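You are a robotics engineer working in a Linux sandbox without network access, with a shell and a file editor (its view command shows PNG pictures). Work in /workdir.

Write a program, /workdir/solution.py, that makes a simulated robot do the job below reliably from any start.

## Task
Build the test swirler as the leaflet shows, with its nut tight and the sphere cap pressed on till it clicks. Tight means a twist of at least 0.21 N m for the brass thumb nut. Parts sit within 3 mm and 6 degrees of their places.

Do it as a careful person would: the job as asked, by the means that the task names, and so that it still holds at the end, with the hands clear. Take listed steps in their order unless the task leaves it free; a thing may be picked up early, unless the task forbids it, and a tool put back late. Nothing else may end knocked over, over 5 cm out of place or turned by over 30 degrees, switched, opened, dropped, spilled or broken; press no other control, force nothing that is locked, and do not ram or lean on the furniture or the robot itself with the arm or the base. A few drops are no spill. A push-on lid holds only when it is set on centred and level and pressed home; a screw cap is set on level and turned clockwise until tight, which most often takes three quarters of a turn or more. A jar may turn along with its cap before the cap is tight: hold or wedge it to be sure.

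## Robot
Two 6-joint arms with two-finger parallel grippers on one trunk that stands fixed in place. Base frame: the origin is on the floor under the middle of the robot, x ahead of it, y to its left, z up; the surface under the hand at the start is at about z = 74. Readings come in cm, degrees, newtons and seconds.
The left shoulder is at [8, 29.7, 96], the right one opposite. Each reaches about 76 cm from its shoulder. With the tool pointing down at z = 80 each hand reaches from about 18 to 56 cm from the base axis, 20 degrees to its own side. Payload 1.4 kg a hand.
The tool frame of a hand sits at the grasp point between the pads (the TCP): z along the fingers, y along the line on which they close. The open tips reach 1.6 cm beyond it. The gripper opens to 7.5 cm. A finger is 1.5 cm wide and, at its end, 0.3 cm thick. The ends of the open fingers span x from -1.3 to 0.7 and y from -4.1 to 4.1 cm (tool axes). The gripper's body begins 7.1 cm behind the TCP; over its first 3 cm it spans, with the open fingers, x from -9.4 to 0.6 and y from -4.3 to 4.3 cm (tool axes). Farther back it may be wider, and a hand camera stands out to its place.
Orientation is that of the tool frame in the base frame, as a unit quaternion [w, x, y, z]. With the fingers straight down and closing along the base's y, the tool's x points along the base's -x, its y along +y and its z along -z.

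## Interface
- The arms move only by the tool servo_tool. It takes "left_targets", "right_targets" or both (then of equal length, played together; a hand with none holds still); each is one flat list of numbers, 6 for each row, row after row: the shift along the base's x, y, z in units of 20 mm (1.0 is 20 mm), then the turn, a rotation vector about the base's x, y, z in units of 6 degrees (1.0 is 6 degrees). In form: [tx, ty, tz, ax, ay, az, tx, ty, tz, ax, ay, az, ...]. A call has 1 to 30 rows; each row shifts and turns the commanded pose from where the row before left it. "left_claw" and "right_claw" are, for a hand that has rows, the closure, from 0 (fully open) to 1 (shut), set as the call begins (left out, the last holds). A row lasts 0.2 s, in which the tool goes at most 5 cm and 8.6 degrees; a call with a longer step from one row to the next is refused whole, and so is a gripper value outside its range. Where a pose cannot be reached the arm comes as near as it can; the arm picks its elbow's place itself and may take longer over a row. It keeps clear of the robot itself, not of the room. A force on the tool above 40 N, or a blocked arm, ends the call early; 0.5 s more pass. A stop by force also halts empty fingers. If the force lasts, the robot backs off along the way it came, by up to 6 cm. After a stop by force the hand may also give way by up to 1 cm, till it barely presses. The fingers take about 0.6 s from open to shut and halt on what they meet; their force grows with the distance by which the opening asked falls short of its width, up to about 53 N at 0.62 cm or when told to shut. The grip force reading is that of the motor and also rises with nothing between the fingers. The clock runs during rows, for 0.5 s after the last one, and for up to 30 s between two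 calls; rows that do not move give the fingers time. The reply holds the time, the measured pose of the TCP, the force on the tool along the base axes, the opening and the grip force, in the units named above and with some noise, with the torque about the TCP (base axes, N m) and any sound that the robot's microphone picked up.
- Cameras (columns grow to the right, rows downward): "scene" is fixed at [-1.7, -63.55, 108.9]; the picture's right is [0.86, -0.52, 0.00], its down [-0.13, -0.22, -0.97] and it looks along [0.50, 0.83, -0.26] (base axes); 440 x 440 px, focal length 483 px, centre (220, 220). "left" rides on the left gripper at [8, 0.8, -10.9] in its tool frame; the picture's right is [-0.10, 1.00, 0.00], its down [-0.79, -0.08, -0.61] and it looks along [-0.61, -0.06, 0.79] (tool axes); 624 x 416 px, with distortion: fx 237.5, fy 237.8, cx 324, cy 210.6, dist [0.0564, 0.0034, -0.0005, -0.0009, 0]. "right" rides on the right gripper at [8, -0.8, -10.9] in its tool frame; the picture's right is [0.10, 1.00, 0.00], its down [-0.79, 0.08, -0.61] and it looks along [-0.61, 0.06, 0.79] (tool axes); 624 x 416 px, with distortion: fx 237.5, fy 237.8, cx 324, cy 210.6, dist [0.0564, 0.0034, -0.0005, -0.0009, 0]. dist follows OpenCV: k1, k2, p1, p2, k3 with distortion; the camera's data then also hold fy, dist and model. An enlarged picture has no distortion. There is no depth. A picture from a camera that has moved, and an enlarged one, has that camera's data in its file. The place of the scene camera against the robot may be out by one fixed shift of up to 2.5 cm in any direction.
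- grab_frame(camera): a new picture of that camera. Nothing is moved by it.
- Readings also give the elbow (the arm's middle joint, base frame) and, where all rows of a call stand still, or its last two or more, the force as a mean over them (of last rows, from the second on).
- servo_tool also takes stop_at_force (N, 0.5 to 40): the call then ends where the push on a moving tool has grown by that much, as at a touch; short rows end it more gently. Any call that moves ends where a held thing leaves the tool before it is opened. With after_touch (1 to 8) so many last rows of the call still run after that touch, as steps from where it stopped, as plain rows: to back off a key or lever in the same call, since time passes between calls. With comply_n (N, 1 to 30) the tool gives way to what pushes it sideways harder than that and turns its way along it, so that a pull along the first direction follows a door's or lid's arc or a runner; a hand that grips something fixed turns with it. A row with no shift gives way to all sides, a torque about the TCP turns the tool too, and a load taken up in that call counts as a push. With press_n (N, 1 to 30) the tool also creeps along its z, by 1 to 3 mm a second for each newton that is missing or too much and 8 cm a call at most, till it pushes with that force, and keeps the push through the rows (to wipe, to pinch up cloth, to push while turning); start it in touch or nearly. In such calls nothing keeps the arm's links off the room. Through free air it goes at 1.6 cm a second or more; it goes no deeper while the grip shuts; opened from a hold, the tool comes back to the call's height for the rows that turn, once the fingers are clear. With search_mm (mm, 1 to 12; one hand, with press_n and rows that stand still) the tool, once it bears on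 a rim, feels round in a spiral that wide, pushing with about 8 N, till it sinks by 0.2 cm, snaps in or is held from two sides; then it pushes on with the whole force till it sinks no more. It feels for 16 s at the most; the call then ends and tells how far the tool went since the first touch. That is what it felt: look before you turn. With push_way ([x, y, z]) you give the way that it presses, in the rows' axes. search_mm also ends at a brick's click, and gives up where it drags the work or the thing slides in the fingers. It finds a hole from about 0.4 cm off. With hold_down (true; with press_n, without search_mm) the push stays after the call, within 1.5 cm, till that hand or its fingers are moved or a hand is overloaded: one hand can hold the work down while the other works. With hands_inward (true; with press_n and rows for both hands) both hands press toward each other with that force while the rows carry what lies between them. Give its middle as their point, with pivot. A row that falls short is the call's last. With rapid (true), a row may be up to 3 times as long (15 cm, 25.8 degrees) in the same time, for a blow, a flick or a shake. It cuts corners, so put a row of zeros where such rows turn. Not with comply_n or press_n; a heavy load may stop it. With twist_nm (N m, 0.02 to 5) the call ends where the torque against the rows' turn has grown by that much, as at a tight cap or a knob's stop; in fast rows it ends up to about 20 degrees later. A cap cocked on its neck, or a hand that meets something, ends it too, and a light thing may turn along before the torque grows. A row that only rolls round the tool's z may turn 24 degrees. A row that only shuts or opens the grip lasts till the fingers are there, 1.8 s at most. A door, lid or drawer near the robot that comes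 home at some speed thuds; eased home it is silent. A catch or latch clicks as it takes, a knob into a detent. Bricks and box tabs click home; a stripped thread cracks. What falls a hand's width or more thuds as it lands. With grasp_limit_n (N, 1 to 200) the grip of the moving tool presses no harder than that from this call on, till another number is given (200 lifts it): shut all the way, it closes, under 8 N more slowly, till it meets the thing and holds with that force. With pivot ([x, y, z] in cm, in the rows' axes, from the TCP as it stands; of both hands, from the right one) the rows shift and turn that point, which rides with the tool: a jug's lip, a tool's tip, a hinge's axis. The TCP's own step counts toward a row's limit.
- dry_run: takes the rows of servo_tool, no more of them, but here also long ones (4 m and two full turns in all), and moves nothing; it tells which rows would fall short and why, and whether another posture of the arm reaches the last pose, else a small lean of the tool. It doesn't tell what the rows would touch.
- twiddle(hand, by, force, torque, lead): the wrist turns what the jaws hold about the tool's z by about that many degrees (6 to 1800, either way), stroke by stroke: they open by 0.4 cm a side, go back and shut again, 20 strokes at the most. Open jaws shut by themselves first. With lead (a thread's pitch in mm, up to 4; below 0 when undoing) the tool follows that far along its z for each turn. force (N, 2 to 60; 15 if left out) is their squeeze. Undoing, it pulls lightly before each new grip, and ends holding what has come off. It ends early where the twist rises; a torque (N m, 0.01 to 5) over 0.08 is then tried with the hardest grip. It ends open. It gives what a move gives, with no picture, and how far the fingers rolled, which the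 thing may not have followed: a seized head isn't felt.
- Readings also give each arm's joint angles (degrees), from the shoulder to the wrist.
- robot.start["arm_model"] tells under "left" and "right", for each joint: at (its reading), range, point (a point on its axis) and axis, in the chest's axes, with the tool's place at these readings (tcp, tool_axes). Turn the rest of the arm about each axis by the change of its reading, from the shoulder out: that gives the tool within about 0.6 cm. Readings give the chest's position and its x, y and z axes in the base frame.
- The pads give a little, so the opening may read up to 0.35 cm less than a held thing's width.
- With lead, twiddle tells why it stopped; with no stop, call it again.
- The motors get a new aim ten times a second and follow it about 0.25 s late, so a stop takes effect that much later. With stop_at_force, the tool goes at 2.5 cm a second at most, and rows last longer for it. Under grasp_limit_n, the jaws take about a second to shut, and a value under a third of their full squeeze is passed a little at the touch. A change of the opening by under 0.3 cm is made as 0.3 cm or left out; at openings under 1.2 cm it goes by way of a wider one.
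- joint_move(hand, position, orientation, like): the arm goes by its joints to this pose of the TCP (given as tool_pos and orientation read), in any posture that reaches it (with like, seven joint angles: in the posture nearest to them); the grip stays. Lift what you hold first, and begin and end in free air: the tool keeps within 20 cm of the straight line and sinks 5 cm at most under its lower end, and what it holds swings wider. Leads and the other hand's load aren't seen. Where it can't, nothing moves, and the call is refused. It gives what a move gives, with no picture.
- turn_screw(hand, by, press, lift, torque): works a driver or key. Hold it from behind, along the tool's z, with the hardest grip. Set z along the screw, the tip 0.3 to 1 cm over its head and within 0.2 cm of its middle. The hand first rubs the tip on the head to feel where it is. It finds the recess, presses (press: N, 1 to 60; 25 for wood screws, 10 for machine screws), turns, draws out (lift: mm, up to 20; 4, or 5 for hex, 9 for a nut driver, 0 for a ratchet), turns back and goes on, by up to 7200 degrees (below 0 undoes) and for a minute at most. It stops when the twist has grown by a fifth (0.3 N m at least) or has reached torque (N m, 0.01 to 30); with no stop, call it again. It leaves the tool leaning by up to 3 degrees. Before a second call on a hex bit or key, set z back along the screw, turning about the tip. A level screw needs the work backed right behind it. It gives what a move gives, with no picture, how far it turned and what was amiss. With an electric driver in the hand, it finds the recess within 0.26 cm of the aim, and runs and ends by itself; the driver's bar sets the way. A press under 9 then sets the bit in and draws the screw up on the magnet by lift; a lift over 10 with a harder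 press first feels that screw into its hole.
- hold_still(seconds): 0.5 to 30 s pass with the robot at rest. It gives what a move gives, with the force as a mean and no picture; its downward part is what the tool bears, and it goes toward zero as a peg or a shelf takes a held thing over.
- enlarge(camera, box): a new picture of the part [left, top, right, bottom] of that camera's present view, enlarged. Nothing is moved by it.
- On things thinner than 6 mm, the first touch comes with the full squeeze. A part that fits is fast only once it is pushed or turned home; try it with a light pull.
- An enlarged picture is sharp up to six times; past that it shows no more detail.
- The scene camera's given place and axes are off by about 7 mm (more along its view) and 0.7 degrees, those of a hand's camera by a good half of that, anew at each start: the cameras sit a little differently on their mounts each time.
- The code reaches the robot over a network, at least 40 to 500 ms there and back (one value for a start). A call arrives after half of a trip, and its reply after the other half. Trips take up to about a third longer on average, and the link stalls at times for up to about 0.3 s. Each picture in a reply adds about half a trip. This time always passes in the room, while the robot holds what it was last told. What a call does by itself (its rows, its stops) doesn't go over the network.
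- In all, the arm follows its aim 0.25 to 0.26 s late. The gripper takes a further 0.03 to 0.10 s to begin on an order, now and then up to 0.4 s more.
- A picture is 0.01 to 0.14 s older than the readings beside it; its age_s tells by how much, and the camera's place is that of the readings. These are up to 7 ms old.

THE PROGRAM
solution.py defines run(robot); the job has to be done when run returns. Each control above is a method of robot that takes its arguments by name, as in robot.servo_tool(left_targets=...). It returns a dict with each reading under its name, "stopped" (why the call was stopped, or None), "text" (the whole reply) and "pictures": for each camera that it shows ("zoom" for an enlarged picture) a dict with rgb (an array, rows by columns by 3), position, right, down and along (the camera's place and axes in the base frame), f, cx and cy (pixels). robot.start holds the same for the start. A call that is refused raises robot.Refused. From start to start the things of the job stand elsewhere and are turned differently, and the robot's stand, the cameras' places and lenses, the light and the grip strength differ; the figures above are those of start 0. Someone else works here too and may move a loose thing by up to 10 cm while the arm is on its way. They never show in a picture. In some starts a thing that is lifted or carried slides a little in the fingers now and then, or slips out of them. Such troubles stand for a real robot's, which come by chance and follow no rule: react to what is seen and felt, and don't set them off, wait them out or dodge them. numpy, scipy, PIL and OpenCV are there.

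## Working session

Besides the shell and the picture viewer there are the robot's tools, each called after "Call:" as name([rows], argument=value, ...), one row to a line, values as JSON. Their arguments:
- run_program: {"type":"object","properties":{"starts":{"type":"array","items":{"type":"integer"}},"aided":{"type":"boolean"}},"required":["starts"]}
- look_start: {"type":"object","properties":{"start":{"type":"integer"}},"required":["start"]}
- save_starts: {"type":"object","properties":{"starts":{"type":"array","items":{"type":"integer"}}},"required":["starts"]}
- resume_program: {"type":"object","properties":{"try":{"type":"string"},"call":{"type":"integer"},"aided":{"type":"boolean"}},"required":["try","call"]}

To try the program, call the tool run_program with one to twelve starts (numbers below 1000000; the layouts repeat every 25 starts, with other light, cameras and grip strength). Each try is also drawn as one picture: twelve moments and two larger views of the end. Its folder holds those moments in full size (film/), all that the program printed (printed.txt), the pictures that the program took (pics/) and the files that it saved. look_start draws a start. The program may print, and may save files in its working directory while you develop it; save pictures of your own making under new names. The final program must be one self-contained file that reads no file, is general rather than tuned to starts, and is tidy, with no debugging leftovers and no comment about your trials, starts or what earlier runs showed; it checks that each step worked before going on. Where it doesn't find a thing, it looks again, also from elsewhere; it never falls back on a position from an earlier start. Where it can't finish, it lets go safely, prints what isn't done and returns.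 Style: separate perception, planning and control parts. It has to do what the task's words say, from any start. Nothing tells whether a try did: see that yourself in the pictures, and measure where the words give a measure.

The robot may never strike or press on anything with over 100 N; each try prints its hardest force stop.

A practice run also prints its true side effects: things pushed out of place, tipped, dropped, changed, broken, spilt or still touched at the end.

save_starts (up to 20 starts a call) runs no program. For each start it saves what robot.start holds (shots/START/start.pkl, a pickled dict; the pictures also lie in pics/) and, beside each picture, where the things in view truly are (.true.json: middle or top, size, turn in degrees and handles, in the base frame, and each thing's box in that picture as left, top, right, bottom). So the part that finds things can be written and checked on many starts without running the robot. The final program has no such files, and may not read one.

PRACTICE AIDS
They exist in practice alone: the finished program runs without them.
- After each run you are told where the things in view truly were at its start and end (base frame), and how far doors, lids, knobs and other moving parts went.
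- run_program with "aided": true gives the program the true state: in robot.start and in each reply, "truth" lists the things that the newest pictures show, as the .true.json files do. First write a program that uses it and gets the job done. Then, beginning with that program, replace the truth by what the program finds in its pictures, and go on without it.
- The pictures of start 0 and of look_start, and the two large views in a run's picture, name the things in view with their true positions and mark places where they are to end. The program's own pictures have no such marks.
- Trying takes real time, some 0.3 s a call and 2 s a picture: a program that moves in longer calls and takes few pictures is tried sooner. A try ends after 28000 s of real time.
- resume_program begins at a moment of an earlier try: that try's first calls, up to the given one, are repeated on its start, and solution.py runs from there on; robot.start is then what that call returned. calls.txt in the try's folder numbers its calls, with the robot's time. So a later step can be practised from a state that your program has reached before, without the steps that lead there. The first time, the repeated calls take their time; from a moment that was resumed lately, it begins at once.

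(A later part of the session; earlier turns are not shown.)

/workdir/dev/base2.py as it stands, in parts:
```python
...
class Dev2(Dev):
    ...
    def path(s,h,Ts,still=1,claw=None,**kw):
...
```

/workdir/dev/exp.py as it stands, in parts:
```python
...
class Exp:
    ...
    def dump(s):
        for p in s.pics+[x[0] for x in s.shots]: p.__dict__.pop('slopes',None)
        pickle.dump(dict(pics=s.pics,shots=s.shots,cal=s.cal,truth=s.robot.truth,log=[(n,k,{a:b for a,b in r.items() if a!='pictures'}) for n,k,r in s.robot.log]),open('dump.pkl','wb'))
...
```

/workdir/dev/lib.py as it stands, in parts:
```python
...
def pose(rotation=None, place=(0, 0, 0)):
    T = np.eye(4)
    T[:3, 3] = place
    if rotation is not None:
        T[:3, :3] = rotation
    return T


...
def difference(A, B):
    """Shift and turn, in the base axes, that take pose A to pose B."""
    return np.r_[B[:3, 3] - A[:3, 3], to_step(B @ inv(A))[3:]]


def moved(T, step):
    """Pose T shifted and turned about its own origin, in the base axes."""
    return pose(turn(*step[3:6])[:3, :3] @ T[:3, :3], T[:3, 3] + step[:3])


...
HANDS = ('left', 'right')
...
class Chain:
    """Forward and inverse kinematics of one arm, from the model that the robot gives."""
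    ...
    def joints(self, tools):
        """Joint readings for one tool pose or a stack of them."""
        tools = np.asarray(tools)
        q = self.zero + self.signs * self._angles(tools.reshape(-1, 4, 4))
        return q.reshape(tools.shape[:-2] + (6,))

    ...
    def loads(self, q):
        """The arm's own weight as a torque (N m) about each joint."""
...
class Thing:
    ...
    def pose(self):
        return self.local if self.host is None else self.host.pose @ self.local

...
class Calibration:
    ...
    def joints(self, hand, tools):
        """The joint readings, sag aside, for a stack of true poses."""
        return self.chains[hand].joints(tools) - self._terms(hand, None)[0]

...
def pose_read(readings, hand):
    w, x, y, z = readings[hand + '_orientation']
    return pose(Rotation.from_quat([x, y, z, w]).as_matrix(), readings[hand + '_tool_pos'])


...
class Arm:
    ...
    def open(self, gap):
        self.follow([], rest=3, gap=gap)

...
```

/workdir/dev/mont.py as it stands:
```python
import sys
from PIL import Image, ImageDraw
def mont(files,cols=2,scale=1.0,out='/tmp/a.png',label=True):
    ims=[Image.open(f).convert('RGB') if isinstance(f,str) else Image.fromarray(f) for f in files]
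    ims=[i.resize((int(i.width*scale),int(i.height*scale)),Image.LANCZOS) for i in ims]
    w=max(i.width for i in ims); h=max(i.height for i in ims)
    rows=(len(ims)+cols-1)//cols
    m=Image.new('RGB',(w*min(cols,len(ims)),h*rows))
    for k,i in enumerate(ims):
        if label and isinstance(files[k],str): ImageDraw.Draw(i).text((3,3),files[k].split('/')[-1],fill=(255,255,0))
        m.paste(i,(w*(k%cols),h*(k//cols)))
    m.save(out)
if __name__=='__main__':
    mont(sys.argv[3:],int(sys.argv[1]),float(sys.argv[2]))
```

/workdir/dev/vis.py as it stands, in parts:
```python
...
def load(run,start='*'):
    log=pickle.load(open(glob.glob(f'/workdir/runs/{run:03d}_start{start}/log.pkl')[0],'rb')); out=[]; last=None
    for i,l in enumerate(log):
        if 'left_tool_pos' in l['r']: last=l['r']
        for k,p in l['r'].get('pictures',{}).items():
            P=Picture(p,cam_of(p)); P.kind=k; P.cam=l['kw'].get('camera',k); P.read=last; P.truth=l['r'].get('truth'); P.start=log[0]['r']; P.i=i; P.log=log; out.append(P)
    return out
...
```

View /tmp/a.png

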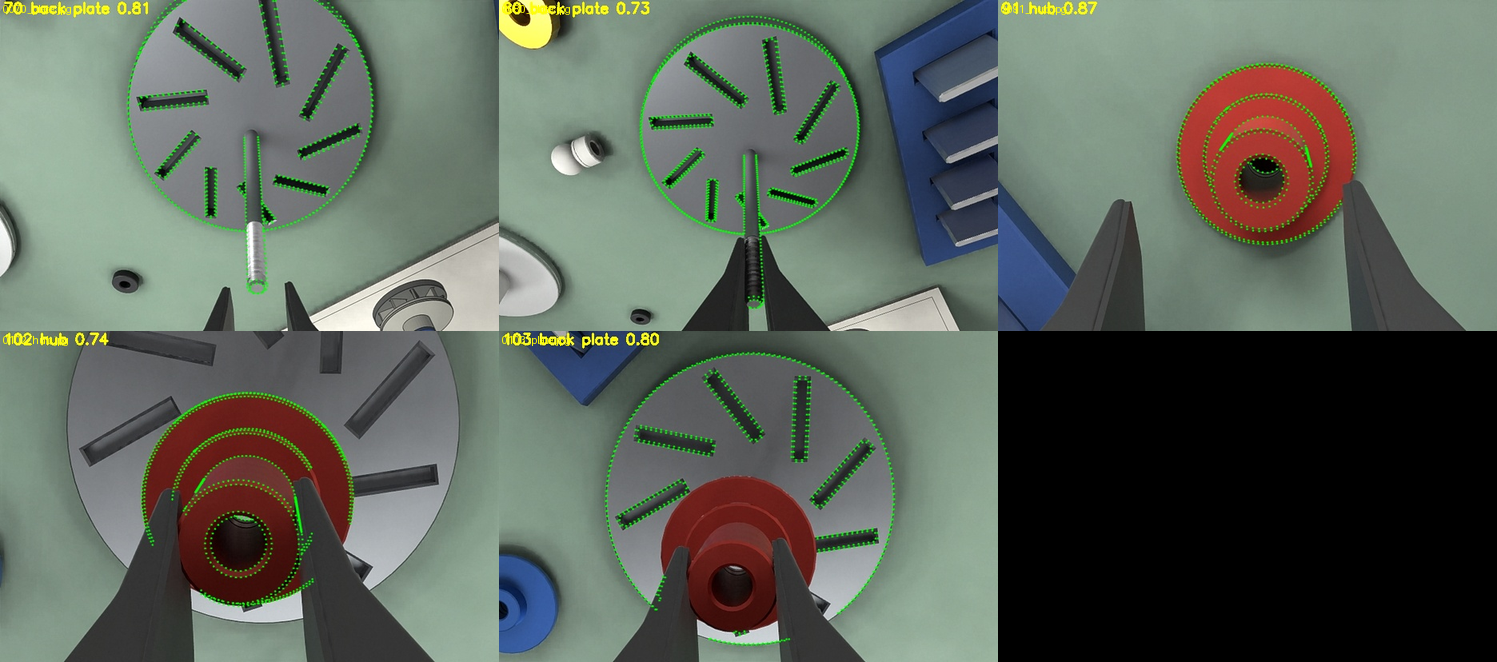

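```bash
cd /workdir; cat > /tmp/f1.py <<'E'
import sys; sys.path.insert(0,'/workdir/dev')
from vis import *
for s in (0,2,8):
    log=pickle.load(open(f'/workdir/runs/006_start{s}/log.pkl','rb')); st=log[0]['r']
    for h in HANDS:
        ch=Chain(st['arm_model'][h],np.array(st['chest position'])); L=[]; prev=None
        for l in log:
            if l['name']=='servo_tool' and h+'_targets' in l['kw']:
                p,R=l['cmd'][h]; qc=ch.joints(pose(R,p)); q=ch.joints(pose_read(l['r'],h))
                if prev is not None: L.append((qc-prev,qc-q,ch.loads(q)))
                prev=qc
        L=np.array(L); out=[]
        for j in range(6):
            a=L[L[:,0,j]>1.5,1,j]; b=L[L[:,0,j]<-1.5,1,j]; out.append('%5.2f±%.2f %5.2f±%.2f'%(a.mean(),a.std(),b.mean(),b.std()) if len(a) and len(b) else '-')
        print(s,h[0],' | '.join(out))
E
python3 /tmp/f1.py
cat > /tmp/f2.py <<'E'
import sys; sys.path.insert(0,'/workdir/dev')
from vis import *
d=pickle.load(open('/workdir/runs/009_start8/dump.pkl','rb')); ch=d['cal'].chains['left']; aim=None; h='left'
for i,(n,k,r) in enumerate(d['log']):
    if n!='servo_tool' or 'left_targets' not in k: continue
    if aim is None: aim=pose_read(r,h); continue
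    for row in np.reshape(k['left_targets'],(-1,6)): aim=moved(aim,row*[2,2,2,6,6,6])
    T=pose_read(r,h)
    if i>66: print(i+1,len(k['left_targets'])//6,'cmd',ch.joints(aim).round(2),'lag',(ch.joints(aim)-ch.joints(T)).round(2),difference(T,aim)[:3].round(2),r['left_ft_force'])
E
python3 /tmp/f2.py
```

```text
0 l  0.05±0.17 -0.06±0.19 |  0.40±0.35 -0.01±0.28 | -0.01±0.34 -0.41±0.46 |  0.07±0.32 -0.17±0.39 |  0.15±0.14 -0.12±0.20 |  0.02±0.16 -0.28±0.21
0 r  0.11±0.10 -0.09±0.07 |  0.24±0.28 -0.32±0.26 |  0.20±0.40 -0.03±0.44 |  0.06±0.26 -0.13±0.29 |  0.17±0.16 -0.10±0.12 |  0.27±0.15 -0.16±0.12
2 l -0.03±0.12 -0.15±0.10 |  0.30±0.15 -0.20±0.16 |  0.10±0.20 -0.37±0.24 |  0.19±0.18 -0.11±0.19 |  0.16±0.15 -0.13±0.13 |  0.00±0.14 -0.31±0.16
2 r  0.06±0.07 -0.18±0.07 |  0.42±0.23 -0.35±0.15 |  0.04±0.21 -0.52±0.36 |  0.35±0.28 -0.03±0.25 |  0.08±0.09 -0.27±0.18 |  0.11±0.13 -0.15±0.11
8 l  0.22±0.14 -0.04±0.10 |  0.31±0.18 -0.16±0.16 | -0.05±0.23 -0.48±0.26 |  0.32±0.22  0.02±0.24 |  0.25±0.19 -0.11±0.12 |  0.15±0.13 -0.08±0.14
8 r  0.09±0.06 -0.10±0.08 |  0.20±0.24 -0.33±0.16 |  0.12±0.28 -0.30±0.47 |  0.22±0.33 -0.06±0.28 |  0.18±0.14 -0.14±0.17 |  0.22±0.09 -0.11±0.18
68 3 cmd [ -0.21  -8.31 111.9   77.49  89.02   0.07] lag [-0.1  -0.12  0.    0.06  0.17  0.07] [-0.03  0.08  0.04] [0.5, -0.5, -0.8]
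69 18 cmd [27.02 50.86 51.1  64.23 87.69 -6.31] lag [-0.04  0.24  0.19 -0.04 -0.12 -0.13] [-0.07  0.05 -0.28] [0.8, -1.2, 0.8]
71 1 cmd [27.04 50.96 54.03 61.62 87.25 -6.62] lag [-0.08  0.04  0.04 -0.12 -0.01  0.03] [ 0.05  0.04 -0.05] [-5.4, 2.9, -1.5]
72 5 cmd [27.   51.22 58.74 56.22 87.35 -6.46] lag [ 0.11  0.02  0.66 -0.56  0.14  0.19] [-0.1  -0.03 -0.31] [-3.6, 1.6, 0.4]
73 1 cmd [27.19 51.2  59.36 55.78 87.5  -6.3 ] lag [ 0.05 -0.03  0.4  -0.34  0.17  0.23] [-0.04  0.01 -0.15] [0.1, -0.1, 0.4]
74 1 cmd [27.12 51.14 59.13 55.99 87.53 -6.26] lag [ 0.06 -0.15  0.35 -0.25  0.22  0.34] [-0.04  0.   -0.03] [-0.1, 0.4, -0.7]
75 1 cmd [27.14 51.02 59.06 56.08 87.58 -6.15] lag [ 0.02 -0.1   0.17 -0.21  0.25  0.4 ] [0.03 0.01 0.01] [-0.8, 0.7, 0.2]
76 1 cmd [27.1  51.07 58.89 56.13 87.62 -6.09] lag [ 0.09 -0.2   0.63 -0.55  0.23  0.06] [-0.03 -0.   -0.11] [-2.5, 0.5, 0.0]
77 6 cmd [27.1  51.07 58.89 56.13 87.62 -6.09] lag [ 0.07  0.03  0.25 -0.19  0.09  0.2 ] [-0.06 -0.02 -0.13] [2.4, -1.1, 1.8]
78 5 cmd [27.11 50.61 51.74 63.74 87.61 -6.08] lag [ 0.08 -2.78 -2.08  1.32  0.05  0.3 ] [ 0.64 -0.41  3.2 ] [-3.8, 2.2, -13.4]
79 4 cmd [24.69 30.58 82.93 49.14 88.34 -3.91] lag [-0.05 -5.03 -1.79 -0.66 -0.08  0.03] [ 1.75 -0.79  4.37] [3.2, -1.3, -15.9]
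81 2 cmd [24.46 33.69 77.33 51.9  89.16 -1.75] lag [-0.11 -3.96 -3.29  0.09  0.12  0.31] [ 2.01 -0.81  4.36] [-2.5, 1.7, -15.2]
82 1 cmd [24.29 34.63 76.04 52.57 89.09 -1.48] lag [-0.04 -4.14 -3.33  0.08  0.29  0.54] [ 2.06 -0.84  4.52] [-4.6, 2.6, -16.1]
83 1 cmd [24.34 34.49 75.94 52.59 89.25 -1.3 ] lag [-0.09 -4.43 -2.81 -0.29  0.28  0.39] [ 1.99 -0.78  4.51] [-6.6, 2.6, -17.0]
84 1 cmd [24.29 34.14 76.52 52.21 89.2  -1.43] lag [-0.1  -4.63 -2.41 -0.51  0.22  0.33] [ 1.92 -0.75  4.48] [-0.3, 0.8, -14.5]
85 1 cmd [24.28 33.94 76.92 51.99 89.14 -1.49] lag [-0.1  -4.81 -2.1  -0.65  0.16  0.28] [ 1.86 -0.73  4.47] [0.6, -0.5, -15.1]
86 2 cmd [24.27 33.93 78.1  50.8  89.09 -1.54] lag [-0.13 -4.85 -1.4  -1.34  0.1   0.19] [ 1.85 -0.71  4.19] [1.8, -1.3, -12.8]
87 3 cmd [24.27 33.93 78.1  50.8  89.09 -1.54] lag [ 0.02  0.12  0.18 -0.33  0.27  0.22] [ 0.06  0.02 -0.16] [-0.5, 0.4, 0.1]
88 4 cmd [24.28 33.26 71.17 58.41 89.08 -1.54] lag [ 0.   -0.6  -0.09  0.08  0.25  0.18] [0.06 0.04 0.49] [0.1, -0.9, -1.2]
89 3 cmd [24.28 33.26 71.17 58.41 89.08 -1.54] lag [ 0.01 -0.58  0.13 -0.06  0.23  0.18] [0.02 0.05 0.37] [-0.3, 0.2, -0.1]
90 18 cmd [-14.45  45.27  83.61  72.24  74.98  34.4 ] lag [ 0.19  0.17  0.22 -0.29 -0.01  0.29] [-0.03 -0.14 -0.19] [0.3, 0.5, 1.0]
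92 1 cmd [-14.47  46.72  85.68  69.77  75.01  34.41] lag [ 0.19  0.25  0.33 -0.27 -0.03  0.22] [-0.13 -0.16 -0.24] [0.5, -0.2, 0.9]
93 6 cmd [-14.48  49.7   86.83  65.84  74.99  34.34] lag [ 0.07  0.36  0.24 -0.3  -0.1   0.06] [-0.11 -0.1  -0.27] [0.8, 0.4, 0.5]
94 1 cmd [-14.6   49.77  86.81  65.77  74.92  34.18] lag [ 0.15  0.11  0.31 -0.42 -0.16 -0.03] [-0.04 -0.14 -0.18] [1.2, 0.8, 0.3]
95 1 cmd [-14.52  49.52  86.88  65.66  74.86  34.09] lag [ 0.08 -0.23  0.19 -0.09  0.02 -0.13] [-0.02 -0.04  0.07] [-0.8, 0.3, 0.3]
96 1 cmd [-14.59  49.18  86.76  65.99  75.04  33.99] lag [-0.08 -0.46  0.28 -0.1   0.14  0.09] [-0.01  0.07  0.15] [2.6, 1.1, -1.1]
97 1 cmd [-14.74  48.95  86.85  65.98  75.16  34.21] lag [-0.07 -0.57  0.36 -0.13  0.04  0.05] [-0.01  0.05  0.2 ] [0.7, 0.7, -0.1]
98 6 cmd [-14.74  48.95  86.85  65.98  75.16  34.21] lag [ 0.06 -0.43  0.17  0.04  0.19  0.2 ] [0.   0.01 0.18] [0.8, 0.4, -0.2]
99 5 cmd [-14.74  45.04  85.12  71.65  75.17  34.22] lag [-0.13 -0.49 -0.19  0.5   0.01  0.13] [0.04 0.08 0.39] [-3.6, -1.9, -0.5]
100 30 cmd [ 24.33  24.43  83.79  77.19 104.62 -63.94] lag [-0.02 -0.09 -0.03 -0.15  0.38 -0.23] [0.13 0.07 0.1 ] [-1.3, 0.2, 0.0]
101 8 cmd [ 39.63  31.35  78.75  69.39 113.76 -94.43] lag [ 0.01  0.15  0.12 -0.35  0.49 -0.39] [ 0.15  0.01 -0.06] [0.5, -1.6, 0.0]
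104 2 cmd [ 39.52  31.6   82.3   64.96 114.41 -95.29] lag [-0.07  0.01  0.12 -0.56  0.52 -0.31] [0.23 0.03 0.05] [0.1, 0.2, 0.0]
105 1 cmd [ 39.44  31.49  82.48  64.55 114.44 -95.21] lag [ 0.07 -0.02  0.08 -0.49  0.57 -0.05] [ 0.17 -0.04  0.09] [-0.7, 0.5, 0.6]
106 1 cmd [ 39.58  31.46  82.44  64.62 114.49 -94.95] lag [ 0.04 -0.   -0.   -0.37  0.66  0.16] [0.18 0.01 0.13] [-0.7, 0.5, -0.2]
107 1 cmd [ 39.55  31.48  82.36  64.75 114.58 -94.74] lag [ 0.19 -0.13  0.02 -0.33  0.68  0.12] [ 0.12 -0.07  0.21] [-4.1, 2.8, -1.9]
108 1 cmd [ 39.7   31.35  82.39  64.78 114.61 -94.79] lag [ 0.06 -0.22  0.15 -0.53  0.71 -0.08] [0.19 0.   0.22] [1.1, -2.4, 0.0]
109 30 cmd [ 39.57  40.97  95.34  41.98 114.63 -94.97] lag [-0.15  0.17  0.23 -0.93  0.65 -0.29] [ 0.28  0.11 -0.07] [-0.3, 0.0, -0.4]
110 2 cmd [ 39.56  41.91  95.75  40.61 114.63 -94.99] lag [-0.28  0.34  0.15 -0.96  0.69 -0.3 ] [ 0.34  0.2  -0.15] [1.6, -1.2, -0.7]
111 3 cmd [ 39.56  41.91  95.75  40.61 114.63 -94.99] lag [-0.15  0.34 -0.35 -0.15  0.71 -0.21] [0.3  0.11 0.03] [-0.3, 0.0, 0.2]
112 4 cmd [ 39.57  37.95  93.57  46.78 114.63 -94.98] lag [-0.22 -0.16 -0.12 -0.21  0.65 -0.09] [0.3  0.15 0.28] [0.3, -0.3, -1.0]
113 3 cmd [ 39.57  37.95  93.57  46.78 114.63 -94.98] lag [-0.17 -0.15 -0.06 -0.4   0.59 -0.23] [0.31 0.08 0.24] [0.8, 0.9, -0.6]
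```

```bash
cd /workdir; ls; wc -l src/*.py dev/*.py; cat solution.py
```

```text
dev
pics
runs
shots
solution.py
src
start0
    87 src/a_geom.py
    91 src/b_kin.py
   209 src/c_shapes.py
    44 src/d_hand.py
   113 src/e_kit.py
   172 src/f_fit.py
    91 src/g_calib.py
    47 src/i_eyes.py
   192 src/k_plan.py
    74 src/m_control.py
    81 src/n_job.py
    45 dev/base.py
    39 dev/base2.py
    18 dev/e1.py
   107 dev/exp.py
  1201 dev/lib.py
    14 dev/mont.py
    42 dev/vis.py
    82 dev/vis0.py
  2749 total
import sys; sys.path.insert(0,'/workdir/dev')
from exp import *
import traceback
def move(e,things,target,hands=HANDS):
    tr=e.plan.transfer(things,target,hands)
    if tr is None: note('no transfer',things[0].kind.name); return False
    note('==',tr.thing.kind.name,tr.hand,tr.cost,'w',tr.grip.width,to_step(inv(POINTING_DOWN)@tr.grip.pose))
    a=e.H.take(tr); note('lifted',a.reply[a.hand+'_ft_force'])
    place=e.H.put(a,tr.thing,target); e.H.release(a,tr.thing,place,target.host); return tr.thing
def run(robot):
    e=Exp(robot); e.calibrate()
    seen={}
    for t in robot.start['truth']+[t for p in e.pics for t in p.truth]:
        if t['name']!='swirler vane': seen[t['name']]=t
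        else: seen[tuple(np.round(t['centre'],0))]=t
    e.seed(seen.values()); e.save('s0.pkl')
    try:
        plate=e.world.all(PLATE)[0]
        move(e,[plate],Target(None,[shift(45,11,74)],0),('left',)); note(e.tell('plate')); e.save('s1.pkl')
        move(e,e.world.all(HUB),Target(plate,HUB.seats,HUB.travel)); note(e.tell('hub'),e.tell('plate')); e.save('s2.pkl')
        seats=list(VANE.seats)
        for k in range(3):
            v=move(e,[t for t in e.world.all(VANE) if t.host is not plate],Target(plate,seats,VANE.travel))
            if not v: break
            seats=[S for S in seats if norm(S[:2,3]-v.local[:2,3])>1]; note([t for t in e.tell('vane') if t[0][1]<20])
    except Exception: traceback.print_exc()
    e.dump()
```

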